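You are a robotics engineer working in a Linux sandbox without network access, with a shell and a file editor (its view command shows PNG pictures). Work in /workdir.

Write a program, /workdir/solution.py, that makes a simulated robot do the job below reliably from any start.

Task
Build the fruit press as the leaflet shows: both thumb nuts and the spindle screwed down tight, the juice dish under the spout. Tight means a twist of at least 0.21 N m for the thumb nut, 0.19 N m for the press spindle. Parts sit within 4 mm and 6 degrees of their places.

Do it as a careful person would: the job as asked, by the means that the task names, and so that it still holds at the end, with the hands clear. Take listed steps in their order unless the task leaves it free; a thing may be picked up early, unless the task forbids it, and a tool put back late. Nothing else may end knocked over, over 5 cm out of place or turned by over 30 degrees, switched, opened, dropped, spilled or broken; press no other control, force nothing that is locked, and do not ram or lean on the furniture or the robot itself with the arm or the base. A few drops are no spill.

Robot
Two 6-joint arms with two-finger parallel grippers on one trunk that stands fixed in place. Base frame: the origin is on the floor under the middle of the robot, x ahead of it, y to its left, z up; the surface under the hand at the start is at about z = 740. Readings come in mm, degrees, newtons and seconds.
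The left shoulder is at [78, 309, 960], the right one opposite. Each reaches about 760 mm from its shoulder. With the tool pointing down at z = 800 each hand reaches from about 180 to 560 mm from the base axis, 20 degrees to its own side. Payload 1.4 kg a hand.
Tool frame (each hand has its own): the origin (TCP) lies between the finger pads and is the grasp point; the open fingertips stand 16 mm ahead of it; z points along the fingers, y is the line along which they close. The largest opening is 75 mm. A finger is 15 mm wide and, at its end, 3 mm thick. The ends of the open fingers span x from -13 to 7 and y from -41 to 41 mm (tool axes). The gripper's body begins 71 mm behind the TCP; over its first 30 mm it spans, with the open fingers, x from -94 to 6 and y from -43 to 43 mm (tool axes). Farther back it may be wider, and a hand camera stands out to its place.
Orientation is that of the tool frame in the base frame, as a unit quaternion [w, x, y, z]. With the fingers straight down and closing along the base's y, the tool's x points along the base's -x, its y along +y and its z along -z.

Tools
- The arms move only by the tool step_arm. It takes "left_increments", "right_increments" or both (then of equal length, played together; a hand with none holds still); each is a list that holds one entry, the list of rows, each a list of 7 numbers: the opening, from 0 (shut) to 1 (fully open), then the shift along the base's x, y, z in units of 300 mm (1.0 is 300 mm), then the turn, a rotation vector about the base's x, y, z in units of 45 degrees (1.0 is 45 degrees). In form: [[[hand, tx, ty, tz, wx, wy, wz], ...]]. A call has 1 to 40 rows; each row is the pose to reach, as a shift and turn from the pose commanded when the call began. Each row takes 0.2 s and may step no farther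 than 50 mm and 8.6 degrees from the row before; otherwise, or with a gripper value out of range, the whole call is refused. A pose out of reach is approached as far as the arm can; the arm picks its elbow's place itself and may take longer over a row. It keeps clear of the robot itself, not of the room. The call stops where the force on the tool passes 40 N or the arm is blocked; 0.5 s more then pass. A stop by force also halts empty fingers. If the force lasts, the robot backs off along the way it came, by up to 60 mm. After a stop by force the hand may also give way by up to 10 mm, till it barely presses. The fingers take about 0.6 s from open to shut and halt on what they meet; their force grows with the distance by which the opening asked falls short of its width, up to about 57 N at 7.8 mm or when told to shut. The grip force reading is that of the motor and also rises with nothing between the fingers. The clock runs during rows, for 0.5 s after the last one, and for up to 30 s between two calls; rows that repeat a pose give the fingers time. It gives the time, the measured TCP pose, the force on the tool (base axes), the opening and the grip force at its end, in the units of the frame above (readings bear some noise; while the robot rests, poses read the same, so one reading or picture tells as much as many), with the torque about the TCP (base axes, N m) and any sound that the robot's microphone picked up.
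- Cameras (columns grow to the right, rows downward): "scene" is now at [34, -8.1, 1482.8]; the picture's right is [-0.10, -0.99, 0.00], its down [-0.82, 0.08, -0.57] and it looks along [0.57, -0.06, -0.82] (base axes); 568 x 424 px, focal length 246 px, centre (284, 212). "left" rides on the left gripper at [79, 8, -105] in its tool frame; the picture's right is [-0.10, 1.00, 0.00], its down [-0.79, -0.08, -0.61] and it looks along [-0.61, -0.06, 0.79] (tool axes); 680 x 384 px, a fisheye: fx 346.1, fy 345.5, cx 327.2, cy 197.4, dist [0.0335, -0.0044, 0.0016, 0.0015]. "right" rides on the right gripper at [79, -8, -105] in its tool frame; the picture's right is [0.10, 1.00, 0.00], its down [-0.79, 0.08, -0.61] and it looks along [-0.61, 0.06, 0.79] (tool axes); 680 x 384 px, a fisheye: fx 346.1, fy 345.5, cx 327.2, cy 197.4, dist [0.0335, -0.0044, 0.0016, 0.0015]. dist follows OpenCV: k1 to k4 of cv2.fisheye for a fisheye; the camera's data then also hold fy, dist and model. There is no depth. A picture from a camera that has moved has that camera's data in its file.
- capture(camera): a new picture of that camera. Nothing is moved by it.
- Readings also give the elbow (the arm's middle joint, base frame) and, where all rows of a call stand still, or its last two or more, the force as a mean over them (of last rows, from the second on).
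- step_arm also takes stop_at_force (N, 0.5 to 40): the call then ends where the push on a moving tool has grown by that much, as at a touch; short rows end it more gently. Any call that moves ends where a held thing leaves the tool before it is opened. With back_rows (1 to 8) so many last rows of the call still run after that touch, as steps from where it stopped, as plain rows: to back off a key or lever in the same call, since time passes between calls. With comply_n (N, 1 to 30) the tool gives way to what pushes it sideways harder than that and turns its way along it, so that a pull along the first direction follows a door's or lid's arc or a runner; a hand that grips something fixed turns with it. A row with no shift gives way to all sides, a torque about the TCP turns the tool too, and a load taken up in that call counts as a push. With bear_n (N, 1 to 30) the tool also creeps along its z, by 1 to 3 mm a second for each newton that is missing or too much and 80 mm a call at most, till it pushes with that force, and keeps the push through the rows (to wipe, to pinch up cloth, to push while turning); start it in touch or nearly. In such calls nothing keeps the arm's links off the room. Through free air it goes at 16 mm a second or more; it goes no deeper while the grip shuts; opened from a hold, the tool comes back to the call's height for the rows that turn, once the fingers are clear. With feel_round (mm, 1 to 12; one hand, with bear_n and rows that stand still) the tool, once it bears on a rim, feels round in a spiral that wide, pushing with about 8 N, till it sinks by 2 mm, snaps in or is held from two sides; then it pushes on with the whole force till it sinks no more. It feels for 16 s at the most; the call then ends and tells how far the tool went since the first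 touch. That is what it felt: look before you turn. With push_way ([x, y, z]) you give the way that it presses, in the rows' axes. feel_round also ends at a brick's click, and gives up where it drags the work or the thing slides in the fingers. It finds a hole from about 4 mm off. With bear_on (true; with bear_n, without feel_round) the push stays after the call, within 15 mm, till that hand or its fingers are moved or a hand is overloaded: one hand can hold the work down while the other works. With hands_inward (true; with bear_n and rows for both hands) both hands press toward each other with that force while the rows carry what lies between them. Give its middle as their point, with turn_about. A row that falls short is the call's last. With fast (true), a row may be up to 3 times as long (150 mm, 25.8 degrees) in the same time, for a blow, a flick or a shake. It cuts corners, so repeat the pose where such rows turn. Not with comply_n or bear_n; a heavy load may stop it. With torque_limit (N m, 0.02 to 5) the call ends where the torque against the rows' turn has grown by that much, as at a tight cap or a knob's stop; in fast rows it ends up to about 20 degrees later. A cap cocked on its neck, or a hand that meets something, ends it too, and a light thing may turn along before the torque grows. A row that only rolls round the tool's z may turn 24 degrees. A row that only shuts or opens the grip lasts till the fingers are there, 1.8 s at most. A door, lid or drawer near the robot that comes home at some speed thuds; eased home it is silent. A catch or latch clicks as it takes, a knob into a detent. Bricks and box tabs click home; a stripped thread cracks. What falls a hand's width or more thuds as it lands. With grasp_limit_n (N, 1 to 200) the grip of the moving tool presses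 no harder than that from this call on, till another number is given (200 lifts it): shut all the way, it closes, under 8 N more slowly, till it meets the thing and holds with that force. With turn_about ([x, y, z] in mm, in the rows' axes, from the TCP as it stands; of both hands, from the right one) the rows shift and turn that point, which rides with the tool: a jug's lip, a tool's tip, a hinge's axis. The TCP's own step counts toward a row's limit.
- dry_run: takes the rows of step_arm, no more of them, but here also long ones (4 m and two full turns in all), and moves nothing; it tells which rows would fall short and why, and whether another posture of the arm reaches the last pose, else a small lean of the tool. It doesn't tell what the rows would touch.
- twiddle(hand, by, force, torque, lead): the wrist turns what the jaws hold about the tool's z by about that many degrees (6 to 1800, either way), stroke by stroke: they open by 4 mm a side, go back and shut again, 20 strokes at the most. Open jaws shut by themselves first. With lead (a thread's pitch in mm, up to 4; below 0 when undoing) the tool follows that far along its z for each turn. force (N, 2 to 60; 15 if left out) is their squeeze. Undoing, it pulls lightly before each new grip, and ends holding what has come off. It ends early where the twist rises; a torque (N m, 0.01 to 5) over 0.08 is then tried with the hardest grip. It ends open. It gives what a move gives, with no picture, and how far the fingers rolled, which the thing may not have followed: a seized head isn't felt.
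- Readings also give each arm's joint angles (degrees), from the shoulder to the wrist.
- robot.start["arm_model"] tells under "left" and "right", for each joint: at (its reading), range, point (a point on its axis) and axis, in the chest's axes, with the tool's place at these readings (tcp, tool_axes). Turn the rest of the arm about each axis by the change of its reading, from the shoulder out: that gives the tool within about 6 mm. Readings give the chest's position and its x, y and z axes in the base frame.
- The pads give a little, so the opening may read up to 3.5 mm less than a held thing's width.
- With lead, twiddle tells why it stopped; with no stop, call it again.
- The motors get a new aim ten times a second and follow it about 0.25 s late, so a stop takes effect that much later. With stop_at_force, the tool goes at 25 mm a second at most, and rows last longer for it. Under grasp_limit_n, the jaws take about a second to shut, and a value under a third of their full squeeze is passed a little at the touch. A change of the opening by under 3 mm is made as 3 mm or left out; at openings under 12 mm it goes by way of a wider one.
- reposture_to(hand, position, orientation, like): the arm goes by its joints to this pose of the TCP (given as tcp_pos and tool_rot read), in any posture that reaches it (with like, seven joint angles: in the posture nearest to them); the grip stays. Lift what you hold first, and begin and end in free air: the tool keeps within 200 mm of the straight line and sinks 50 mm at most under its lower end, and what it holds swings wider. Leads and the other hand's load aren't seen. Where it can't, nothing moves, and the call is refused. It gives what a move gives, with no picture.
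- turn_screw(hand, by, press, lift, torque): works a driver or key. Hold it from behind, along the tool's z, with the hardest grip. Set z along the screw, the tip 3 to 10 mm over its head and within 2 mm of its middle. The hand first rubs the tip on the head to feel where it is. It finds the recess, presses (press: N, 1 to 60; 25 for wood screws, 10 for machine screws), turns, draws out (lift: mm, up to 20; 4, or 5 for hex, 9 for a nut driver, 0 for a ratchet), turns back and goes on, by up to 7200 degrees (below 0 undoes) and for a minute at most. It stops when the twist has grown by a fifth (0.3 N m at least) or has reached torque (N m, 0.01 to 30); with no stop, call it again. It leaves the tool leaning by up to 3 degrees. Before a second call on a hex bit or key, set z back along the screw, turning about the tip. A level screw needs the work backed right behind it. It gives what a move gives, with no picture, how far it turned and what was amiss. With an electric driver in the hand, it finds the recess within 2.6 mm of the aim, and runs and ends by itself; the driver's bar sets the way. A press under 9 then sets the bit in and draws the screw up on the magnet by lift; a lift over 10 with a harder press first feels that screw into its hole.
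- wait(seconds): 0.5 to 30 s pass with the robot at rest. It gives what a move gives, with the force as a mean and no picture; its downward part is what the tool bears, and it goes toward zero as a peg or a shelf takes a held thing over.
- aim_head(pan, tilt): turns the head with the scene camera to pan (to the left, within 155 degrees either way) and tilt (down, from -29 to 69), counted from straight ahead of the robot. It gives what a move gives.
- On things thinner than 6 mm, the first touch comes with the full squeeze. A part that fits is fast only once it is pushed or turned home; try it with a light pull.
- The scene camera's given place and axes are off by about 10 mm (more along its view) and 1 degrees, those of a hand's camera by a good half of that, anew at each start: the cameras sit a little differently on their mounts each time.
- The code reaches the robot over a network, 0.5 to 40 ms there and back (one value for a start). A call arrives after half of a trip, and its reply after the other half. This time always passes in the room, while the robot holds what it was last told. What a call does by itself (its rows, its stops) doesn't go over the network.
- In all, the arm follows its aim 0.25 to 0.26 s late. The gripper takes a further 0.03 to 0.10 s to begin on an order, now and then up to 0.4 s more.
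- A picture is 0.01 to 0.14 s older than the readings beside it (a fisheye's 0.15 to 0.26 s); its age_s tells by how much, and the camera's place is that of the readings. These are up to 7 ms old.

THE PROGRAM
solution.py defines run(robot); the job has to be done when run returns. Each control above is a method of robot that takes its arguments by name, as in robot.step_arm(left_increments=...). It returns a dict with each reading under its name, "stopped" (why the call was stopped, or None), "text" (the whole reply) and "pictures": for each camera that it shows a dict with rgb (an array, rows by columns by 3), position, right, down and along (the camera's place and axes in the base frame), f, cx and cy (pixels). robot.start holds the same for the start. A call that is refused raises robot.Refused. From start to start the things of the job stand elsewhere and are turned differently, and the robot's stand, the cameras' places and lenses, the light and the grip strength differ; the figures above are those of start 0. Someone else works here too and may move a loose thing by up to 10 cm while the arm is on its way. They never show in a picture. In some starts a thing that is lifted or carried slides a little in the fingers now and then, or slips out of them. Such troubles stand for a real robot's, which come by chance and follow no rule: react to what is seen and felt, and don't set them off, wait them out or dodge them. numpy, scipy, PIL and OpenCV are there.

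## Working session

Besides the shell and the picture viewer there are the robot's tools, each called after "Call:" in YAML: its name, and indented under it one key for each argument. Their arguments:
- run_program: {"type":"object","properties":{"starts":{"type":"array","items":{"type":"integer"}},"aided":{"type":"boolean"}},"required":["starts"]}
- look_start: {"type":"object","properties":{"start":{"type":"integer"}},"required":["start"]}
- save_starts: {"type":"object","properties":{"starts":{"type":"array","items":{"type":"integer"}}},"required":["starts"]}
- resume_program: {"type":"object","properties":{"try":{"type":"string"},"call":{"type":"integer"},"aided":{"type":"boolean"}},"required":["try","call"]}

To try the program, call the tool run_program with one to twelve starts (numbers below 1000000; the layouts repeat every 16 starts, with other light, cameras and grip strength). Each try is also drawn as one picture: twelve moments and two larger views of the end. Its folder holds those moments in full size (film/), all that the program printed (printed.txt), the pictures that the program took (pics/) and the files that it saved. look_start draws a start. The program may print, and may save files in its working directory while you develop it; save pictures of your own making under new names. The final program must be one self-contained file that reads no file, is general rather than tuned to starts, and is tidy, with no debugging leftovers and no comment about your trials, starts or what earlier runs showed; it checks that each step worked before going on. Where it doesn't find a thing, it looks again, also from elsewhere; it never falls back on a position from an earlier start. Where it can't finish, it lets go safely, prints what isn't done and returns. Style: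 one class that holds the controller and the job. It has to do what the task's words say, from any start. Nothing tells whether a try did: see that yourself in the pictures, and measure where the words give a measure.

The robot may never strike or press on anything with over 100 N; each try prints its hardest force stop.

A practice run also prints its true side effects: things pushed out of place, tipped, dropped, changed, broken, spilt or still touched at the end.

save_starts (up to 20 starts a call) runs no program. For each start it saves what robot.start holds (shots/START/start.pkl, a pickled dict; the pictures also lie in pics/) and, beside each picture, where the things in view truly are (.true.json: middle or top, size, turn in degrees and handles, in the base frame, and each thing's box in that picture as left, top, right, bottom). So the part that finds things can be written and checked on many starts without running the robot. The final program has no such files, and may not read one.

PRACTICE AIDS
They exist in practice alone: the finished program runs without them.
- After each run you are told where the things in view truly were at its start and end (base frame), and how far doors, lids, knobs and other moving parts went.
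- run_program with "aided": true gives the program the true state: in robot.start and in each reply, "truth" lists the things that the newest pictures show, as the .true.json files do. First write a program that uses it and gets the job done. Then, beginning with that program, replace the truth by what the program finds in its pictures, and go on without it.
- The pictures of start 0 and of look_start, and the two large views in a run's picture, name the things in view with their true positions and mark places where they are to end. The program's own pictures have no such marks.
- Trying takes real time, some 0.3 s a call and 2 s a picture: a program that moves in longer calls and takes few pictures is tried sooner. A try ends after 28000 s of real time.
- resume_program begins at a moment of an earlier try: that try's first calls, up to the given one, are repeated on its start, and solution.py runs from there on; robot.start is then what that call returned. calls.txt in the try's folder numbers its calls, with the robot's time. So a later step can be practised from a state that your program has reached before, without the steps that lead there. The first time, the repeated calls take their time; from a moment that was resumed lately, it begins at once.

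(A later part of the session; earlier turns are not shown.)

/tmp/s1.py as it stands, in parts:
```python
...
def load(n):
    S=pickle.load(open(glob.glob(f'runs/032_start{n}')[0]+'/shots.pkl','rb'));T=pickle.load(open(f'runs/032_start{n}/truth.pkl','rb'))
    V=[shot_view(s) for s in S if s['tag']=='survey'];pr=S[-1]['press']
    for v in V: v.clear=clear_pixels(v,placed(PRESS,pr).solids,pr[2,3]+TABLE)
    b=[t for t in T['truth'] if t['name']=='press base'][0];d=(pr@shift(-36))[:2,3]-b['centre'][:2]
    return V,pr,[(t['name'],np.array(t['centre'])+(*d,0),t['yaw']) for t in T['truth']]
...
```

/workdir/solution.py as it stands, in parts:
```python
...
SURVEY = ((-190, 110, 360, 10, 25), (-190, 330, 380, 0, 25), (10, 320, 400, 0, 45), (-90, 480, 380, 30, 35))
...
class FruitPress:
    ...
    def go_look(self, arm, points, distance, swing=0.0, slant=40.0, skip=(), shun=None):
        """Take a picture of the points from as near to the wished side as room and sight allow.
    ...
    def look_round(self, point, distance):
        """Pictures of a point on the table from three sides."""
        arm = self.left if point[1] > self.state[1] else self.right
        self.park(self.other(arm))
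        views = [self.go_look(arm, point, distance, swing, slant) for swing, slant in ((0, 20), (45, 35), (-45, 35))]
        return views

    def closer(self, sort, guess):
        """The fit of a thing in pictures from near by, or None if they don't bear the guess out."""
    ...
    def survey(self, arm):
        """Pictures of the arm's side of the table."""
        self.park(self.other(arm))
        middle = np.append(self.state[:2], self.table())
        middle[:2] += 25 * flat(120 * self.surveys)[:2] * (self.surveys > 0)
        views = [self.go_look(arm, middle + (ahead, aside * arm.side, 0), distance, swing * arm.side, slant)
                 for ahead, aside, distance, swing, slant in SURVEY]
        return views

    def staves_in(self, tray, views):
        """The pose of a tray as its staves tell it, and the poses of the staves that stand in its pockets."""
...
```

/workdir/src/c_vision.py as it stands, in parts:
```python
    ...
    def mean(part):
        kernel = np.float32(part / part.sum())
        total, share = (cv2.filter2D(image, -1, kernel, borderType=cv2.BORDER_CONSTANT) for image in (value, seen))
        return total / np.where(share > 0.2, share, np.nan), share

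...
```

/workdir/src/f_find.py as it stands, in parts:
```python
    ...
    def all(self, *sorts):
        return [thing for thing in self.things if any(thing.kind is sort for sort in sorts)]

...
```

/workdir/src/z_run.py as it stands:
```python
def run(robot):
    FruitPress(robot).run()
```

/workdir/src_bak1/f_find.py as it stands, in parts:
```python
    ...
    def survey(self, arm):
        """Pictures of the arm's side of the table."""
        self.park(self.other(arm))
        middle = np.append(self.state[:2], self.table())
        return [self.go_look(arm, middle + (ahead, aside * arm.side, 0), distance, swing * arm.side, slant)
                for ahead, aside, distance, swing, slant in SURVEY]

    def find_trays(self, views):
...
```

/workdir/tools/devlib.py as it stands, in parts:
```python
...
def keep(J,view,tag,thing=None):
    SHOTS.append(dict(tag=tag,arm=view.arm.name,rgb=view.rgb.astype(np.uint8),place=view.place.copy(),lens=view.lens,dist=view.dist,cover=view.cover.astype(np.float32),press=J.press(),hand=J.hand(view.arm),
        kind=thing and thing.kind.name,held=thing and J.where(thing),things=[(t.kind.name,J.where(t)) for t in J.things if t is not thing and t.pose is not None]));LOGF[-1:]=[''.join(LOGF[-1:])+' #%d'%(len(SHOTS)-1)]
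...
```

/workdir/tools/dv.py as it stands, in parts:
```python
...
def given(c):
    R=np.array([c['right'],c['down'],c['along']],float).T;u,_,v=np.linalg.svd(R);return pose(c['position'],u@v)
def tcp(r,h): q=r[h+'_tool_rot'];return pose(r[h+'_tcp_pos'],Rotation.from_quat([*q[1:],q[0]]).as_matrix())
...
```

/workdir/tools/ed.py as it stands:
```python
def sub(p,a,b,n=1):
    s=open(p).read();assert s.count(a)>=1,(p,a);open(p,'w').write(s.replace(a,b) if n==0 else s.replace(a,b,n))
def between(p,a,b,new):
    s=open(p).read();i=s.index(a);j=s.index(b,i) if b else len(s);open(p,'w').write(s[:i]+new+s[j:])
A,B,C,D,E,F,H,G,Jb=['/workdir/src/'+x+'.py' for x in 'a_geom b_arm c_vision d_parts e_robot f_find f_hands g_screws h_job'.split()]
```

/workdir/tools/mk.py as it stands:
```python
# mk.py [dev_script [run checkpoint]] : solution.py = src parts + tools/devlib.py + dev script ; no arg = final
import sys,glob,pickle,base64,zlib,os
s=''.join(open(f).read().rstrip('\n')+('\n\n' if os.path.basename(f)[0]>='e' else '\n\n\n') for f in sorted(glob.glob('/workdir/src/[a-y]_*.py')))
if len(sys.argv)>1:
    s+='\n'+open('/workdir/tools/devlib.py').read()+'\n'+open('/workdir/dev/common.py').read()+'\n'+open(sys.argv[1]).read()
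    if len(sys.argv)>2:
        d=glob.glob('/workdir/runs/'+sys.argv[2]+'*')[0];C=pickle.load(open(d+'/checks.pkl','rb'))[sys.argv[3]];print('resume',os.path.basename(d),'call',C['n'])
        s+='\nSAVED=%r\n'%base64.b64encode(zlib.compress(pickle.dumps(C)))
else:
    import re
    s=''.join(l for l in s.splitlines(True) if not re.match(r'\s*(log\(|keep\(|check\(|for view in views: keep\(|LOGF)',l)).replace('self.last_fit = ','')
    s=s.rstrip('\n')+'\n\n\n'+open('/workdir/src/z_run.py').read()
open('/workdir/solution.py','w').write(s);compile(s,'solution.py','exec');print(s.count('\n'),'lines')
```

```bash
cd /workdir && python - <<'E'
exec(open('tools/ed.py').read())
sub(F, '''        views = [self.go_look(arm, point, distance, swing, slant) for swing, slant in ((0, 20), (45, 35), (-45, 35))]
        for view in views: keep(self, view, "seek")
        return views
''', '''        return [self.go_look(arm, point, distance, swing, slant) for swing, slant in ((0, 20), (45, 35), (-45, 35))]
''')
sub(F, '''        views = [self.go_look(arm, middle + (ahead, aside * arm.side, 0), distance, swing * arm.side, slant)
                 for ahead, aside, distance, swing, slant in SURVEY]
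        for view in views: keep(self, view, "survey")
        return views
''', '''        return [self.go_look(arm, middle + (ahead, aside * arm.side, 0), distance, swing * arm.side, slant)
                for ahead, aside, distance, swing, slant in SURVEY]
''')
E
python tools/mk.py && python tools/unused.py; awk 'length>120' solution.py | wc -l; diff final_052.py solution.py; grep -n "open(\|pickle\|truth\|import os" solution.py; grep -n "#" solution.py | grep -v "# --" ; cp solution.py final_053.py
```

```text
2099 lines
unused method __init__
undefined set()
0
1365,1366c1365
<         views = [self.go_look(arm, point, distance, swing, slant) for swing, slant in ((0, 20), (45, 35), (-45, 35))]
<         return views
---
>         return [self.go_look(arm, point, distance, swing, slant) for swing, slant in ((0, 20), (45, 35), (-45, 35))]
1403,1405c1402,1403
<         views = [self.go_look(arm, middle + (ahead, aside * arm.side, 0), distance, swing * arm.side, slant)
<                  for ahead, aside, distance, swing, slant in SURVEY]
<         return views
---
>         return [self.go_look(arm, middle + (ahead, aside * arm.side, 0), distance, swing * arm.side, slant)
>                 for ahead, aside, distance, swing, slant in SURVEY]
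19:# Poses: 4 x 4 matrices, lengths in mm, angles in degrees
106:# The arms: kinematics, and their bulk as balls (x, y, z, radius)
111:JOINT_GIVE = np.array([0.716, 0.716, 0.716, 5.7, 5.7, 5.7])  # degrees per N m
214:# Shapes: edge samples for matching, convex solids for hiding and for clearance
342:# Pictures: projection and the fitting of shapes to edges
574:# The table from above: where to start fitting
653:# The things. The press has its origin in the middle of the slotted block's top, with x
654:# pointing away from the spout. The spindle has it in the middle of its knob, every other
655:# part in the middle of its underside.
661:TIGHT = 0.3  # N m
808:# Any rim or edge of the table looks like a stave's sides, so its ends count threefold in a search.
868:# The controller and the job. A step that does not go as planned raises RuntimeError.
```

Call:
run_program:
  starts: [80,81,82,83,84,85,87,88,89,90,91,102]
  aided: false

```text
start 80: the program ran to its end; ended at 1815 s after 924 calls; force stops 0; side effects: none; picture: runs/053_start80/film.png
truly, at the start (base frame, mm): press base middle [480.0, -48.0, 836.0], turned -89.0 degrees; beech stave middle [580.0, 358.0, 787.0], turned -87.0 degrees; beech stave middle [583.0, 308.0, 787.0], turned -87.0 degrees; beech stave middle [585.0, 258.0, 787.0], turned -87.0 degrees; beech stave middle [588.0, 208.0, 787.0], turned -87.0 degrees; beech stave middle [590.0, 158.0, 787.0], turned -87.0 degrees; beech stave middle [515.0, 355.0, 787.0], turned -87.0 degrees; beech stave middle [518.0, 305.0, 787.0], turned -87.0 degrees; beech stave middle [520.0, 255.0, 787.0], turned -87.0 degrees; beech stave middle [523.0, 205.0, 787.0], turned -87.0 degrees; beech stave middle [525.0, 155.0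, 787.0], turned -87.0 degrees; steel hoop middle [403.0, 199.0, 752.0], turned -87.0 degrees; pressing plate middle [538.0, -270.0, 789.0], turned -90.0 degrees; cross beam middle [343.0, -340.0, 753.0], turned -90.0 degrees; juice dish middle [409.0, 438.0, 756.0], turned -65.0 degrees; thumb nut middle [300.0, -164.0, 749.0], turned 96.0 degrees
truly, at the end (base frame, mm): press base middle [480.0, -48.0, 836.0], turned -89.0 degrees; beech stave middle [464.0, -48.0, 842.0], turned 91.0 degrees; beech stave middle [556.0, -76.0, 842.0], turned -125.0 degrees; beech stave middle [475.0, -77.0, 842.0], turned -53.0 degrees; beech stave middle [474.0, -18.0, 842.0], turned -126.0 degrees; beech stave middle [564.0, -47.0, 842.0], turned -89.0 degrees; beech stave middle [555.0, -17.0, 842.0], turned 126.0 degrees; beech stave middle [531.0, -94.0, 842.0], turned -161.0 degrees; beech stave middle [529.0, 0.0, 842.0], turned -17.0 degrees; beech stave middle [500.0, -95.0, 842.0], turned -18.0 degrees; beech stave middle [498.0, 0.0, 842.0], turned 18.0 degrees; steel hoop middle [513.0, -47.0, 880.0], turned -26.0 degrees; pressing plate middle [512.0, -46.0, 858.0], turned -82.0 degrees; cross beam middle [514.0, -47.0, 913.0], turned -89.0 degrees; juice dish middle [408.0, -50.0, 771.0], turned 43.0 degrees; thumb nut middle [517.0, -152.0, 930.0], turned 114.0 degrees
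Trying again: a pose is out of reach.
Trying again: a pose is out of reach.
The thumb nut is tight at 0.61 N m.
The thumb nut is tight at 0.58 N m.
The spindle is tight at 0.74 N m.
The fruit press is built.

start 81: the program ran to its end; ended at 1738 s after 890 calls; force stops 0; side effects: none; picture: runs/053_start81/film.png
truly, at the start (base frame, mm): press base middle [487.0, -35.0, 836.0], turned -94.0 degrees; beech stave middle [573.0, 357.0, 787.0], turned -89.0 degrees; beech stave middle [573.0, 307.0, 787.0], turned -89.0 degrees; beech stave middle [574.0, 257.0, 787.0], turned -89.0 degrees; beech stave middle [575.0, 207.0, 787.0], turned -89.0 degrees; beech stave middle [575.0, 157.0, 787.0], turned -89.0 degrees; beech stave middle [508.0, 357.0, 787.0], turned -89.0 degrees; beech stave middle [508.0, 307.0, 787.0], turned -89.0 degrees; beech stave middle [509.0, 257.0, 787.0], turned -89.0 degrees; beech stave middle [510.0, 207.0, 787.0], turned -89.0 degrees; beech stave middle [510.0, 157.0, 787.0], turned -89.0 degrees; steel hoop middle [390.0, 206.0, 752.0], turned -89.0 degrees; pressing plate middle [538.0, -270.0, 789.0], turned -90.0 degrees; cross beam middle [343.0, -340.0, 753.0], turned -90.0 degrees; juice dish middle [409.0, 362.0, 761.0], turned 60.0 degrees; thumb nut middle [442.0, -240.0, 754.0], turned -23.0 degrees
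truly, at the end (base frame, mm): press base middle [487.0, -35.0, 836.0], turned -94.0 degrees; beech stave middle [471.0, -34.0, 842.0], turned -94.0 degrees; beech stave middle [534.0, -86.0, 842.0], turned -166.0 degrees; beech stave middle [571.0, -41.0, 842.0], turned -94.0 degrees; beech stave middle [483.0, -5.0, 842.0], turned -130.0 degrees; beech stave middle [560.0, -69.0, 842.0], turned -130.0 degrees; beech stave middle [503.0, -84.0, 842.0], turned 158.0 degrees; beech stave middle [480.0, -64.0, 842.0], turned 122.0 degrees; beech stave middle [564.0, -11.0, 842.0], turned -58.0 degrees; beech stave middle [510.0, 12.0, 842.0], turned 14.0 degrees; beech stave middle [541.0, 9.0, 842.0], turned -23.0 degrees; steel hoop middle [522.0, -36.0, 880.0], turned 168.0 degrees; pressing plate middle [520.0, -36.0, 858.0], turned -92.0 degrees; cross beam middle [522.0, -37.0, 913.0], turned -94.0 degrees; juice dish middle [415.0, -30.0, 771.0], turned -173.0 degrees; thumb nut middle [529.0, 67.0, 930.0], turned -88.0 degrees
The thumb nut is tight at 0.66 N m.
The thumb nut is tight at 0.63 N m.
The spindle is tight at 0.57 N m.
The fruit press is built.

start 82: the program ran to its end; ended at 1973 s after 933 calls; force stops 0; side effects: none; picture: runs/053_start82/film.png
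truly, at the start (base frame, mm): press base middle [507.0, 20.0, 836.0], turned -92.0 degrees; beech stave middle [576.0, 418.0, 787.0], turned -90.0 degrees; beech stave middle [576.0, 368.0, 787.0], turned -90.0 degrees; beech stave middle [576.0, 318.0, 787.0], turned -90.0 degrees; beech stave middle [576.0, 268.0, 787.0], turned -90.0 degrees; beech stave middle [576.0, 218.0, 787.0], turned -90.0 degrees; beech stave middle [511.0, 418.0, 787.0], turned -90.0 degrees; beech stave middle [511.0, 368.0, 787.0], turned -90.0 degrees; beech stave middle [511.0, 318.0, 787.0], turned -90.0 degrees; beech stave middle [511.0, 268.0, 787.0], turned -90.0 degrees; beech stave middle [511.0, 218.0, 787.0], turned -90.0 degrees; steel hoop middle [391.0, 268.0, 752.0], turned -90.0 degrees; pressing plate middle [538.0, -220.0, 789.0], turned -90.0 degrees; cross beam middle [343.0, -290.0, 753.0], turned -90.0 degrees; juice dish middle [374.0, 419.0, 761.0], turned -144.0 degrees; thumb nut middle [416.0, -169.0, 754.0], turned -87.0 degrees
truly, at the end (base frame, mm): press base middle [507.0, 20.0, 836.0], turned -92.0 degrees; beech stave middle [492.0, 21.0, 842.0], turned -92.0 degrees; beech stave middle [592.0, 17.0, 842.0], turned -92.0 degrees; beech stave middle [556.0, -29.0, 842.0], turned -164.0 degrees; beech stave middle [503.0, 50.0, 842.0], turned -128.0 degrees; beech stave middle [582.0, -12.0, 842.0], turned -128.0 degrees; beech stave middle [525.0, -28.0, 842.0], turned 160.0 degrees; beech stave middle [528.0, 67.0, 842.0], turned -164.0 degrees; beech stave middle [501.0, -9.0, 842.0], turned 124.0 degrees; beech stave middle [584.0, 47.0, 842.0], turned -57.0 degrees; beech stave middle [559.0, 66.0, 842.0], turned -20.0 degrees; steel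 hoop middle [542.0, 19.0, 880.0], turned 158.0 degrees; pressing plate middle [541.0, 20.0, 858.0], turned -67.0 degrees; cross beam middle [542.0, 20.0, 913.0], turned -92.0 degrees; juice dish middle [435.0, 23.0, 771.0], turned -15.0 degrees; thumb nut middle [538.0, -86.0, 930.0], turned -44.0 degrees
Trying again: the thumb nut is not where it was.
The thumb nut is tight at 0.53 N m.
The thumb nut is tight at 0.62 N m.
Trying again: the right arm was stopped on its way.
The spindle is tight at 0.62 N m.
The fruit press is built.

start 83: the program ran to its end; ended at 1911 s after 915 calls; force stops 0; side effects: none; picture: runs/053_start83/film.png
truly, at the start (base frame, mm): press base middle [420.0, -39.0, 836.0], turned -97.0 degrees; beech stave middle [518.0, 360.0, 787.0], turned -90.0 degrees; beech stave middle [518.0, 310.0, 787.0], turned -90.0 degrees; beech stave middle [518.0, 260.0, 787.0], turned -90.0 degrees; beech stave middle [518.0, 210.0, 787.0], turned -90.0 degrees; beech stave middle [518.0, 160.0, 787.0], turned -90.0 degrees; beech stave middle [453.0, 360.0, 787.0], turned -90.0 degrees; beech stave middle [453.0, 310.0, 787.0], turned -90.0 degrees; beech stave middle [453.0, 260.0, 787.0], turned -90.0 degrees; beech stave middle [453.0, 210.0, 787.0], turned -90.0 degrees; beech stave middle [453.0, 160.0, 787.0], turned -90.0 degrees; steel hoop middle [350.0, 202.0, 752.0], turned -157.0 degrees; pressing plate middle [507.0, -274.0, 789.0], turned -89.0 degrees; cross beam middle [312.0, -346.0, 753.0], turned -89.0 degrees; juice dish middle [287.0, 345.0, 761.0], turned -169.0 degrees; thumb nut middle [406.0, -234.0, 754.0], turned 23.0 degrees
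truly, at the end (base frame, mm): press base middle [420.0, -39.0, 836.0], turned -97.0 degrees; beech stave middle [404.0, -37.0, 842.0], turned 83.0 degrees; beech stave middle [491.0, -77.0, 842.0], turned -133.0 degrees; beech stave middle [464.0, -92.0, 842.0], turned -169.0 degrees; beech stave middle [411.0, -68.0, 842.0], turned -61.0 degrees; beech stave middle [475.0, 2.0, 842.0], turned -25.0 degrees; beech stave middle [498.0, -19.0, 842.0], turned 119.0 degrees; beech stave middle [417.0, -9.0, 842.0], turned 47.0 degrees; beech stave middle [434.0, -89.0, 842.0], turned -23.0 degrees; beech stave middle [445.0, 6.0, 842.0], turned 11.0 degrees; steel hoop middle [453.0, -42.0, 880.0], turned 112.0 degrees; pressing plate middle [452.0, -43.0, 858.0], turned -77.0 degrees; cross beam middle [454.0, -43.0, 913.0], turned 83.0 degrees; juice dish middle [349.0, -32.0, 771.0], turned 29.0 degrees; thumb nut middle [466.0, 61.0, 930.0], turned 114.0 degrees; thumb nut middle [442.0, -148.0, 930.0], turned 140.0 degrees
Trying again: the right arm was stopped on its way.
The thumb nut is tight at 0.68 N m.
Trying again: the thumb nut is not where it was.
The thumb nut is tight at 0.62 N m.
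The spindle is tight at 0.67 N m.
The fruit press is built.

start 84: the program ran to its end; ended at 1889 s after 920 calls; force stops 0; side effects: none; picture: runs/053_start84/film.png
truly, at the start (base frame, mm): press base middle [407.0, -89.0, 836.0], turned -84.0 degrees; beech stave middle [520.0, 319.0, 787.0], turned -89.0 degrees; beech stave middle [521.0, 269.0, 787.0], turned -89.0 degrees; beech stave middle [522.0, 219.0, 787.0], turned -89.0 degrees; beech stave middle [523.0, 169.0, 787.0], turned -89.0 degrees; beech stave middle [524.0, 119.0, 787.0], turned -89.0 degrees; beech stave middle [455.0, 318.0, 787.0], turned -89.0 degrees; beech stave middle [456.0, 268.0, 787.0], turned -89.0 degrees; beech stave middle [457.0, 218.0, 787.0], turned -89.0 degrees; beech stave middle [458.0, 168.0, 787.0], turned -89.0 degrees; beech stave middle [459.0, 118.0, 787.0], turned -89.0 degrees; steel hoop middle [338.0, 165.0, 752.0], turned -89.0 degrees; pressing plate middle [488.0, -320.0, 789.0], turned -90.0 degrees; cross beam middle [293.0, -390.0, 753.0], turned -90.0 degrees; juice dish middle [345.0, 283.0, 761.0], turned 44.0 degrees; thumb nut middle [395.0, -308.0, 754.0], turned 92.0 degrees
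truly, at the end (base frame, mm): press base middle [407.0, -89.0, 836.0], turned -84.0 degrees; beech stave middle [463.0, -131.0, 842.0], turned -156.0 degrees; beech stave middle [421.0, -39.0, 842.0], turned 24.0 degrees; beech stave middle [492.0, -79.0, 842.0], turned -84.0 degrees; beech stave middle [404.0, -119.0, 842.0], turned -48.0 degrees; beech stave middle [485.0, -110.0, 842.0], turned -121.0 degrees; beech stave middle [392.0, -90.0, 842.0], turned 97.0 degrees; beech stave middle [398.0, -60.0, 842.0], turned -119.0 degrees; beech stave middle [479.0, -51.0, 842.0], turned -48.0 degrees; beech stave middle [452.0, -35.0, 842.0], turned -12.0 degrees; beech stave middle [432.0, -134.0, 842.0], turned -12.0 degrees; steel hoop middle [442.0, -85.0, 880.0], turned -139.0 degrees; pressing plate middle [441.0, -83.0, 858.0], turned -76.0 degrees; cross beam middle [442.0, -84.0, 913.0], turned -84.0 degrees; juice dish middle [334.0, -96.0, 771.0], turned -119.0 degrees; thumb nut middle [453.0, -189.0, 930.0], turned -149.0 degrees
The thumb nut is tight at 0.55 N m.
The thumb nut is tight at 0.50 N m.
Trying again: the spindle is not where it was.
The spindle is tight at 0.65 N m.
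The fruit press is built.

start 85: the program ran to its end; ended at 1824 s after 919 calls; force stops 0; side effects: none; picture: runs/053_start85/film.png
truly, at the start (base frame, mm): press base middle [439.0, -93.0, 836.0], turned 179.0 degrees; beech stave middle [516.0, 310.0, 787.0], turned -89.0 degrees; beech stave middle [517.0, 260.0, 787.0], turned -89.0 degrees; beech stave middle [518.0, 210.0, 787.0], turned -89.0 degrees; beech stave middle [519.0, 160.0, 787.0], turned -89.0 degrees; beech stave middle [520.0, 110.0, 787.0], turned -89.0 degrees; beech stave middle [451.0, 309.0, 787.0], turned -89.0 degrees; beech stave middle [452.0, 259.0, 787.0], turned -89.0 degrees; beech stave middle [453.0, 209.0, 787.0], turned -89.0 degrees; beech stave middle [454.0, 159.0, 787.0], turned -89.0 degrees; beech stave middle [455.0, 109.0, 787.0], turned -89.0 degrees; steel hoop middle [334.0, 157.0, 752.0], turned -89.0 degrees; pressing plate middle [488.0, -320.0, 789.0], turned -90.0 degrees; cross beam middle [293.0, -390.0, 753.0], turned -90.0 degrees; juice dish middle [309.0, 274.0, 761.0], turned -161.0 degrees; thumb nut middle [229.0, -444.0, 749.0], turned -55.0 degrees
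truly, at the end (base frame, mm): press base middle [439.0, -93.0, 836.0], turned 179.0 degrees; beech stave middle [410.0, -87.0, 842.0], turned -145.0 degrees; beech stave middle [409.0, -168.0, 842.0], turned -38.0 degrees; beech stave middle [393.0, -113.0, 843.0], turned -109.0 degrees; beech stave middle [391.0, -143.0, 842.0], turned -73.0 degrees; beech stave middle [485.0, -144.0, 842.0], turned -109.0 degrees; beech stave middle [440.0, -78.0, 842.0], turned 179.0 degrees; beech stave middle [486.0, -114.0, 842.0], turned -73.0 degrees; beech stave middle [468.0, -88.0, 842.0], turned -37.0 degrees; beech stave middle [437.0, -178.0, 842.0], turned -1.0 degrees; beech stave middle [467.0, -169.0, 842.0], turned -145.0 degrees; steel hoop middle [437.0, -128.0, 880.0], turned -33.0 degrees; pressing plate middle [440.0, -127.0, 858.0], turned -63.0 degrees; cross beam middle [439.0, -128.0, 913.0], turned -1.0 degrees; juice dish middle [441.0, -20.0, 771.0], turned -121.0 degrees; thumb nut middle [543.0, -130.0, 930.0], turned 59.0 degrees
The thumb nut is tight at 0.48 N m.
The thumb nut is tight at 0.67 N m.
The spindle is tight at 0.61 N m.
The fruit press is built.

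start 87: the program ran to its end; ended at 1866 s after 922 calls; force stops 0; side effects: none; picture: runs/053_start87/film.png
truly, at the start (base frame, mm): press base middle [433.0, -40.0, 836.0], turned -90.0 degrees; beech stave middle [512.0, 365.0, 787.0], turned -87.0 degrees; beech stave middle [514.0, 315.0, 787.0], turned -87.0 degrees; beech stave middle [517.0, 265.0, 787.0], turned -87.0 degrees; beech stave middle [520.0, 215.0, 787.0], turned -87.0 degrees; beech stave middle [523.0, 166.0, 787.0], turned -87.0 degrees; beech stave middle [447.0, 362.0, 787.0], turned -87.0 degrees; beech stave middle [450.0, 312.0, 787.0], turned -87.0 degrees; beech stave middle [452.0, 262.0, 787.0], turned -87.0 degrees; beech stave middle [455.0, 212.0, 787.0], turned -87.0 degrees; beech stave middle [458.0, 162.0, 787.0], turned -87.0 degrees; steel hoop middle [336.0, 186.0, 752.0], turned -30.0 degrees; pressing plate middle [505.0, -255.0, 789.0], turned -90.0 degrees; cross beam middle [310.0, -326.0, 753.0], turned -90.0 degrees; juice dish middle [379.0, 369.0, 761.0], turned -112.0 degrees; thumb nut middle [416.0, -212.0, 754.0], turned 129.0 degrees
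truly, at the end (base frame, mm): press base middle [433.0, -40.0, 836.0], turned -90.0 degrees; beech stave middle [509.0, -70.0, 842.0], turned -126.0 degrees; beech stave middle [484.0, -87.0, 842.0], turned -162.0 degrees; beech stave middle [418.0, -39.0, 842.0], turned -90.0 degrees; beech stave middle [427.0, -69.0, 842.0], turned -54.0 degrees; beech stave middle [518.0, -40.0, 842.0], turned -90.0 degrees; beech stave middle [454.0, 6.0, 843.0], turned -162.0 degrees; beech stave middle [509.0, -10.0, 842.0], turned -54.0 degrees; beech stave middle [427.0, -10.0, 842.0], turned -126.0 degrees; beech stave middle [452.0, -87.0, 842.0], turned -18.0 degrees; beech stave middle [483.0, 8.0, 842.0], turned -17.0 degrees; steel hoop middle [468.0, -39.0, 880.0], turned -66.0 degrees; pressing plate middle [470.0, -39.0, 858.0], turned -91.0 degrees; cross beam middle [468.0, -39.0, 913.0], turned -90.0 degrees; juice dish middle [361.0, -40.0, 771.0], turned 11.0 degrees; thumb nut middle [468.0, -145.0, 930.0], turned -26.0 degrees
The thumb nut is tight at 0.65 N m.
The thumb nut is tight at 0.71 N m.
The spindle is tight at 0.67 N m.
The fruit press is built.

start 88: the program ran to its end; ended at 2072 s after 1063 calls; force stops 0; side effects: none; picture: runs/053_start88/film.png
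truly, at the start (base frame, mm): press base middle [477.0, 3.0, 836.0], turned -92.0 degrees; beech stave middle [570.0, 406.0, 787.0], turned -88.0 degrees; beech stave middle [572.0, 356.0, 787.0], turned -88.0 degrees; beech stave middle [574.0, 306.0, 787.0], turned -88.0 degrees; beech stave middle [576.0, 256.0, 787.0], turned -88.0 degrees; beech stave middle [578.0, 206.0, 787.0], turned -88.0 degrees; beech stave middle [505.0, 403.0, 787.0], turned -88.0 degrees; beech stave middle [507.0, 354.0, 787.0], turned -88.0 degrees; beech stave middle [509.0, 304.0, 787.0], turned -88.0 degrees; beech stave middle [511.0, 254.0, 787.0], turned -88.0 degrees; beech stave middle [513.0, 204.0, 787.0], turned -88.0 degrees; steel hoop middle [391.0, 249.0, 752.0], turned -88.0 degrees; pressing plate middle [544.0, -227.0, 789.0], turned -90.0 degrees; cross beam middle [367.0, -315.0, 753.0], turned -87.0 degrees; juice dish middle [356.0, 480.0, 756.0], turned 29.0 degrees; thumb nut middle [444.0, -194.0, 754.0], turned -62.0 degrees
truly, at the end (base frame, mm): press base middle [477.0, 3.0, 836.0], turned -92.0 degrees; beech stave middle [462.0, 3.0, 842.0], turned -92.0 degrees; beech stave middle [551.0, -29.0, 842.0], turned -128.0 degrees; beech stave middle [473.0, 33.0, 842.0], turned -128.0 degrees; beech stave middle [562.0, -1.0, 842.0], turned -92.0 degrees; beech stave middle [526.0, -47.0, 842.0], turned -165.0 degrees; beech stave middle [498.0, 49.0, 842.0], turned -165.0 degrees; beech stave middle [553.0, 29.0, 842.0], turned 124.0 degrees; beech stave middle [471.0, -27.0, 842.0], turned -56.0 degrees; beech stave middle [495.0, -46.0, 842.0], turned -20.0 degrees; beech stave middle [529.0, 48.0, 842.0], turned -20.0 degrees; steel hoop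 middle [512.0, 3.0, 880.0], turned -61.0 degrees; pressing plate middle [510.0, 2.0, 858.0], turned -87.0 degrees; cross beam middle [512.0, 1.0, 913.0], turned -92.0 degrees; juice dish middle [406.0, 5.0, 771.0], turned 135.0 degrees; thumb nut middle [508.0, -104.0, 930.0], turned -122.0 degrees
Trying again: the hoop did not come up.
The thumb nut is tight at 0.56 N m.
Trying again: the spindle is not where it was.
The thumb nut is tight at 0.72 N m.
Trying again: the fingers missed the spindle.
Trying again: the fingers missed the spindle.
The spindle is tight at 0.68 N m.
The fruit press is built.

start 89: the program ran to its end; ended at 1871 s after 932 calls; force stops 0; side effects: none; picture: runs/053_start89/film.png
truly, at the start (base frame, mm): press base middle [451.0, -33.0, 836.0], turned -87.0 degrees; beech stave middle [568.0, 360.0, 787.0], turned -90.0 degrees; beech stave middle [568.0, 310.0, 787.0], turned -90.0 degrees; beech stave middle [568.0, 260.0, 787.0], turned -90.0 degrees; beech stave middle [568.0, 210.0, 787.0], turned -90.0 degrees; beech stave middle [568.0, 160.0, 787.0], turned -90.0 degrees; beech stave middle [503.0, 360.0, 787.0], turned -90.0 degrees; beech stave middle [503.0, 310.0, 787.0], turned -90.0 degrees; beech stave middle [503.0, 260.0, 787.0], turned -90.0 degrees; beech stave middle [503.0, 210.0, 787.0], turned -90.0 degrees; beech stave middle [503.0, 160.0, 787.0], turned -90.0 degrees; steel hoop middle [383.0, 210.0, 752.0], turned -90.0 degrees; pressing plate middle [553.0, -289.0, 789.0], turned -95.0 degrees; cross beam middle [353.0, -343.0, 753.0], turned -95.0 degrees; juice dish middle [406.0, 438.0, 756.0], turned -145.0 degrees; thumb nut middle [454.0, -262.0, 754.0], turned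 145.0 degrees
truly, at the end (base frame, mm): press base middle [451.0, -33.0, 836.0], turned -87.0 degrees; beech stave middle [436.0, -34.0, 842.0], turned -87.0 degrees; beech stave middle [536.0, -28.0, 842.0], turned -88.0 degrees; beech stave middle [528.0, -58.0, 842.0], turned -123.0 degrees; beech stave middle [444.0, -4.0, 842.0], turned -123.0 degrees; beech stave middle [504.0, -78.0, 842.0], turned -159.0 degrees; beech stave middle [468.0, 15.0, 842.0], turned -159.0 degrees; beech stave middle [447.0, -63.0, 842.0], turned 129.0 degrees; beech stave middle [525.0, 0.0, 842.0], turned -51.0 degrees; beech stave middle [473.0, -79.0, 842.0], turned -15.0 degrees; beech stave middle [499.0, 17.0, 842.0], turned -15.0 degrees; steel hoop middle [486.0, -32.0, 880.0], turned -138.0 degrees; pressing plate middle [485.0, -30.0, 858.0], turned -93.0 degrees; cross beam middle [486.0, -31.0, 913.0], turned -87.0 degrees; juice dish middle [378.0, -37.0, 771.0], turned -35.0 degrees; thumb nut middle [480.0, 74.0, 930.0], turned 135.0 degrees
The thumb nut is tight at 0.57 N m.
The thumb nut is tight at 0.58 N m.
The spindle is tight at 0.73 N m.
The fruit press is built.

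start 90: the program ran to its end; ended at 1787 s after 894 calls; force stops 0; side effects: none; picture: runs/053_start90/film.png
truly, at the start (base frame, mm): press base middle [449.0, 8.0, 836.0], turned -96.0 degrees; beech stave middle [576.0, 407.0, 787.0], turned -93.0 degrees; beech stave middle [573.0, 357.0, 787.0], turned -93.0 degrees; beech stave middle [571.0, 307.0, 787.0], turned -93.0 degrees; beech stave middle [568.0, 257.0, 787.0], turned -93.0 degrees; beech stave middle [566.0, 207.0, 787.0], turned -93.0 degrees; beech stave middle [511.0, 410.0, 787.0], turned -93.0 degrees; beech stave middle [508.0, 360.0, 787.0], turned -93.0 degrees; beech stave middle [506.0, 310.0, 787.0], turned -93.0 degrees; beech stave middle [503.0, 260.0, 787.0], turned -93.0 degrees; beech stave middle [501.0, 210.0, 787.0], turned -93.0 degrees; steel hoop middle [383.0, 266.0, 752.0], turned -93.0 degrees; pressing plate middle [538.0, -220.0, 789.0], turned -90.0 degrees; cross beam middle [343.0, -290.0, 753.0], turned -90.0 degrees; juice dish middle [426.0, 397.0, 761.0], turned -162.0 degrees; thumb nut middle [280.0, -266.0, 749.0], turned 83.0 degrees
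truly, at the end (base frame, mm): press base middle [449.0, 8.0, 836.0], turned -96.0 degrees; beech stave middle [434.0, 10.0, 842.0], turned -95.0 degrees; beech stave middle [441.0, -20.0, 842.0], turned -60.0 degrees; beech stave middle [495.0, -44.0, 842.0], turned -168.0 degrees; beech stave middle [521.0, -28.0, 842.0], turned -132.0 degrees; beech stave middle [464.0, -41.0, 842.0], turned 156.0 degrees; beech stave middle [473.0, 53.0, 842.0], turned -168.0 degrees; beech stave middle [503.0, 49.0, 843.0], turned 156.0 degrees; beech stave middle [447.0, 38.0, 842.0], turned 49.0 degrees; beech stave middle [527.0, 30.0, 842.0], turned -60.0 degrees; steel hoop middle [485.0, 6.0, 881.0], turned 152.0 degrees; pressing plate middle [482.0, 6.0, 858.0], turned -82.0 degrees; cross beam middle [484.0, 5.0, 913.0], turned -95.0 degrees; juice dish middle [376.0, 15.0, 771.0], turned -48.0 degrees; thumb nut middle [474.0, -100.0, 930.0], turned -28.0 degrees; thumb nut middle [494.0, 109.0, 930.0], turned -135.0 degrees
The thumb nut is tight at 0.54 N m.
The thumb nut is tight at 0.68 N m.
The spindle is tight at 0.63 N m.
The fruit press is built.

start 91: the program ran to its end; ended at 1881 s after 965 calls; force stops 0; side effects: none; picture: runs/053_start91/film.png
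truly, at the start (base frame, mm): press base middle [482.0, -36.0, 836.0], turned -90.0 degrees; beech stave middle [568.0, 367.0, 787.0], turned -86.0 degrees; beech stave middle [572.0, 317.0, 787.0], turned -86.0 degrees; beech stave middle [575.0, 267.0, 787.0], turned -86.0 degrees; beech stave middle [579.0, 217.0, 787.0], turned -86.0 degrees; beech stave middle [583.0, 167.0, 787.0], turned -86.0 degrees; beech stave middle [503.0, 362.0, 787.0], turned -86.0 degrees; beech stave middle [507.0, 312.0, 787.0], turned -86.0 degrees; beech stave middle [511.0, 262.0, 787.0], turned -86.0 degrees; beech stave middle [514.0, 212.0, 787.0], turned -86.0 degrees; beech stave middle [518.0, 162.0, 787.0], turned -86.0 degrees; steel hoop middle [425.0, 191.0, 752.0], turned 99.0 degrees; pressing plate middle [539.0, -258.0, 789.0], turned -90.0 degrees; cross beam middle [343.0, -326.0, 753.0], turned -90.0 degrees; juice dish middle [443.0, 345.0, 761.0], turned -54.0 degrees; thumb nut middle [414.0, -238.0, 754.0], turned -38.0 degrees
truly, at the end (base frame, mm): press base middle [482.0, -36.0, 836.0], turned -90.0 degrees; beech stave middle [476.0, -6.0, 842.0], turned -126.0 degrees; beech stave middle [557.0, -65.0, 842.0], turned -126.0 degrees; beech stave middle [533.0, -84.0, 842.0], turned -162.0 degrees; beech stave middle [558.0, -6.0, 842.0], turned -54.0 degrees; beech stave middle [567.0, -36.0, 842.0], turned -90.0 degrees; beech stave middle [476.0, -65.0, 842.0], turned 126.0 degrees; beech stave middle [467.0, -35.0, 842.0], turned -90.0 degrees; beech stave middle [532.0, 12.0, 842.0], turned -18.0 degrees; beech stave middle [501.0, -83.0, 842.0], turned -18.0 degrees; beech stave middle [502.0, 12.0, 842.0], turned 18.0 degrees; steel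 hoop middle [517.0, -36.0, 880.0], turned 172.0 degrees; pressing plate middle [515.0, -35.0, 858.0], turned -85.0 degrees; cross beam middle [517.0, -36.0, 913.0], turned -90.0 degrees; juice dish middle [410.0, -36.0, 771.0], turned 43.0 degrees; thumb nut middle [517.0, -141.0, 930.0], turned -62.0 degrees
Trying again: there is no free way for the left arm.
The thumb nut is tight at 0.71 N m.
The thumb nut is tight at 0.61 N m.
The spindle is tight at 0.73 N m.
The fruit press is built.

start 102: the program ran to its end; ended at 2220 s after 1108 calls; force stops 0; side effects: none; picture: runs/053_start102/film.png
truly, at the start (base frame, mm): press base middle [499.0, -8.0, 836.0], turned -6.0 degrees; beech stave middle [576.0, 420.0, 787.0], turned -89.0 degrees; beech stave middle [577.0, 370.0, 787.0], turned -89.0 degrees; beech stave middle [578.0, 320.0, 787.0], turned -89.0 degrees; beech stave middle [579.0, 270.0, 787.0], turned -89.0 degrees; beech stave middle [581.0, 220.0, 787.0], turned -89.0 degrees; beech stave middle [511.0, 419.0, 787.0], turned -89.0 degrees; beech stave middle [512.0, 369.0, 787.0], turned -89.0 degrees; beech stave middle [513.0, 319.0, 787.0], turned -89.0 degrees; beech stave middle [514.0, 269.0, 787.0], turned -89.0 degrees; beech stave middle [516.0, 219.0, 787.0], turned -89.0 degrees; steel hoop middle [384.0, 250.0, 752.0], turned -34.0 degrees; pressing plate middle [533.0, -231.0, 789.0], turned 42.0 degrees; cross beam middle [343.0, -290.0, 753.0], turned -90.0 degrees; juice dish middle [347.0, 426.0, 761.0], turned 78.0 degrees; thumb nut middle [282.0, -307.0, 749.0], turned 111.0 degrees
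truly, at the end (base frame, mm): press base middle [500.0, -7.0, 836.0], turned -6.0 degrees; beech stave middle [498.0, -22.0, 842.0], turned 175.0 degrees; beech stave middle [508.0, 77.0, 842.0], turned 175.0 degrees; beech stave middle [478.0, 71.0, 842.0], turned -150.0 degrees; beech stave middle [457.0, 47.0, 842.0], turned -113.0 degrees; beech stave middle [549.0, 7.0, 842.0], turned -113.0 degrees; beech stave middle [528.0, -16.0, 842.0], turned -149.0 degrees; beech stave middle [536.0, 65.0, 842.0], turned 139.0 degrees; beech stave middle [470.0, -10.0, 842.0], turned 139.0 degrees; beech stave middle [454.0, 17.0, 842.0], turned -77.0 degrees; beech stave middle [552.0, 38.0, 842.0], turned -77.0 degrees; steel hoop middle [503.0, 28.0, 880.0], turned 138.0 degrees; pressing plate middle [502.0, 28.0, 858.0], turned 59.0 degrees; cross beam middle [503.0, 27.0, 913.0], turned -5.0 degrees; juice dish middle [494.0, -78.0, 771.0], turned 152.0 degrees; thumb nut middle [398.0, 38.0, 930.0], turned 18.0 degrees
The thumb nut is tight at 0.56 N m.
The thumb nut is tight at 0.54 N m.
Trying again: the spindle is not where it was.
Trying again: the spindle does not sit in its place.
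The spindle is tight at 0.57 N m.
The fruit press is built.
```

```bash
cd /workdir; cmp solution.py final_053.py && cmp solution.py runs/053_start80/solution.py && echo same; ls runs/053_start80 runs/053_start80/film; ls runs/053_start80/pics | wc -l; ls runs/053_start80/pics | tail -6; head -5 runs/053_start80/calls.txt | cut -c1-250; cat tools/pm.py; grep -il "leant\|left the tool\|thud" runs/053_start*/*.txt
```

```text
same
runs/053_start80:
calls.txt
film
film.png
pics
printed.txt
solution.py

runs/053_start80/film:
00_0s.png
01_37s.png
02_129s.png
03_187s.png
04_275s.png
05_434s.png
06_609s.png
07_936s.png
08_1097s.png
09_1283s.png
10_1587s.png
11_1815s.png
716
977_right.json
977_right.png
980_left.json
980_left.png
981_right.json
981_right.png
1 1.1 s aim_head
2 1.4 s capture
3 4.1 s step_arm
4 4.4 s capture
5 4.7 s capture
# pm.py run "[capture indices]" scale cols -> view/a.png, labelled with capture no, call and time
import sys,glob,cv2,numpy as np
d='/workdir/runs/'+sys.argv[1];idx=eval(sys.argv[2]);sc=float(sys.argv[3]);cols=int(sys.argv[4])
fs=sorted(glob.glob(d+'/pics/*.png'),key=lambda f:int(f.split('/')[-1].split('_')[0]))[3:]
caps=[l.split() for l in open(d+'/calls.txt') if l.split()[-1]=='capture']
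ims=[]
for k in idx:
    f=fs[k-1];im=cv2.imread(f)
    if 'scene' not in f: im=im[::-1,::-1]
    im=cv2.resize(im,(int(680*sc),int(384*sc)),interpolation=cv2.INTER_AREA)
    cv2.putText(im,'%d %s c%s %ss'%(k,f.split('_')[-1][0],caps[k-1][0],caps[k-1][1]),(3,13),0,.42,(0,255,255),1);ims.append(im)
while len(ims)%cols: ims.append(ims[0]*0)
cv2.imwrite('/workdir/view/a.png',np.vstack([np.hstack(ims[i:i+cols]) for i in range(0,len(ims),cols)]))
```

```bash
cd /workdir && cat > tools/ends.py <<'E'
# ends.py RUN -> view/ends.png : for each start, the latest hand picture that shows the top of the press, cropped
import sys,glob,json,cv2,numpy as np
C={80:(514,-47),81:(522,-37),82:(542,19),83:(454,-43),84:(442,-85),85:(438,-128),87:(468,-39),88:(512,1),89:(486,-31),90:(484,5),91:(517,-36),102:(503,27)}
ims=[]
for s,(x,y) in C.items():
    fs=sorted(glob.glob('/workdir/runs/053_start%d/pics/*.png'%s),key=lambda f:int(f.split('/')[-1].split('_')[0]))[-14:]
    best=None
    for f in fs:
        if 'scene' in f: continue
        j=json.load(open(f[:-3]+'json'))
        R=np.array([j['right'],j['down'],j['along']]);p=np.array(j['position'])
        P=(np.array([[x,y,990],[x,y,930],[x,y,820],[x+105,y,930],[x-105,y,930],[x,y+105,930],[x,y-105,930]])-p)@R.T
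        th=np.arctan2(np.hypot(P[:,0],P[:,1]),P[:,2]);uv=P[:,:2]/np.hypot(P[:,0],P[:,1])[:,None]*th[:,None]*346+(327,197)
        sc=((uv>10)&(uv<(670,374))).all(1).sum()-np.linalg.norm(P[1])/1000
        if best is None or sc>best[0]: best=sc,f,uv
    _,f,uv=best;im=cv2.imread(f);c=uv[1].clip((200,150),(480,234)).astype(int)
    im=np.ascontiguousarray(im[c[1]-150:c[1]+150,c[0]-200:c[0]+200][::-1,::-1])
    cv2.putText(im,'%d %s'%(s,f.split('/')[-1]),(3,16),0,.55,(0,255,255),2);ims.append(im)
cv2.imwrite('/workdir/view/ends.png',np.vstack([np.hstack(ims[i:i+4]) for i in range(0,12,4)]))
E
python tools/ends.py && ls -la view/ends.png; cat runs/053_start80/pics/981_right.json | head -c 500
```

```text
-rw-r--r-- 1 agent agent 2312776 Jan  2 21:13 view/ends.png
{"position": [94.4, -286.1, 1120.4], "right": [-0.715, 0.6968, -0.0579], "down": [0.3062, 0.3863, 0.8701], "along": [0.6286, 0.6043, -0.4896], "f": 346.1, "cx": 327.2, "cy": 197.4, "fy": 345.5, "dist": [0.0335, -0.0044, 0.0016, 0.0015], "model": "fisheye", "age_s": 0.186}
```

View /workdir/view/ends.png

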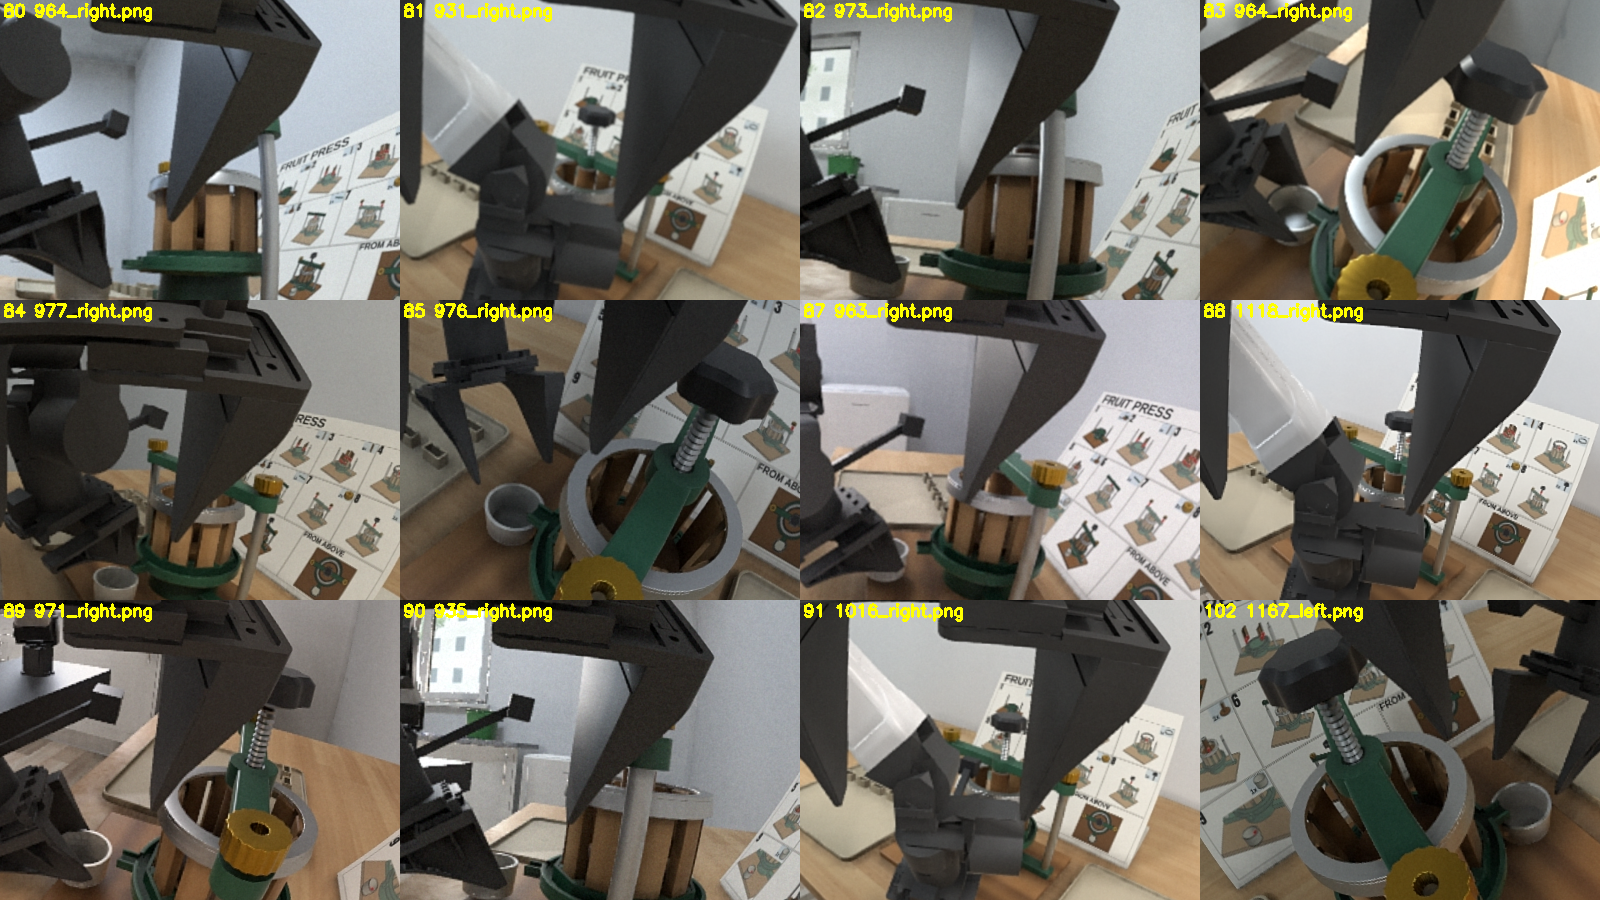

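```bash
cd /workdir && python - <<'E'
import glob,cv2,numpy as np
S=[80,81,82,83,84,85,87,88,89,90,91,102];ims=[]
for s in S:
    f=sorted(glob.glob('runs/053_start%d/film/*.png'%s))[-1];im=cv2.imread(f)
    g=im.astype(float);gr=(g[...,1]-g[...,2])/(g.mean(2)+20);h,w=gr.shape
    gr[:,:w//3]=0;gr[:,2*w//3:]=0
    r,c=np.unravel_index(cv2.GaussianBlur(np.clip(gr,0,.3),(0,0),9).argmax(),gr.shape)
    k=w/568;a=int(62*k);r=int(r-8*k)
    im=cv2.resize(im[r-a:r+a,c-a:c+a],(400,400),interpolation=cv2.INTER_CUBIC)
    cv2.putText(im,str(s),(3,18),0,.65,(0,0,255),2);ims.append(im)
print(h,w)
cv2.imwrite('view/ends2.png',np.vstack([np.hstack(ims[i:i+4]) for i in range(0,12,4)]))
E
for s in 80 82 83 84 88 91 102; do echo "== $s"; awk '{print $NF}' runs/053_start$s/calls.txt | sort | uniq -c | tr '\n' ' '; echo; done; cat runs/053_start82/printed.txt
```

```text
400 640
== 80
      1 aim_head     355 capture     568 step_arm 
== 82
      1 aim_head     330 capture     602 step_arm 
== 83
      1 aim_head     364 capture     550 step_arm 
== 84
      1 aim_head     370 capture     549 step_arm 
== 88
      1 aim_head     432 capture     630 step_arm 
== 91
      1 aim_head     384 capture     580 step_arm 
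== 102
      1 aim_head     425 capture     681 step_arm       1 wait 
Trying again: the thumb nut is not where it was.
The thumb nut is tight at 0.53 N m.
The thumb nut is tight at 0.62 N m.
Trying again: the right arm was stopped on its way.
The spindle is tight at 0.62 N m.
The fruit press is built.
```

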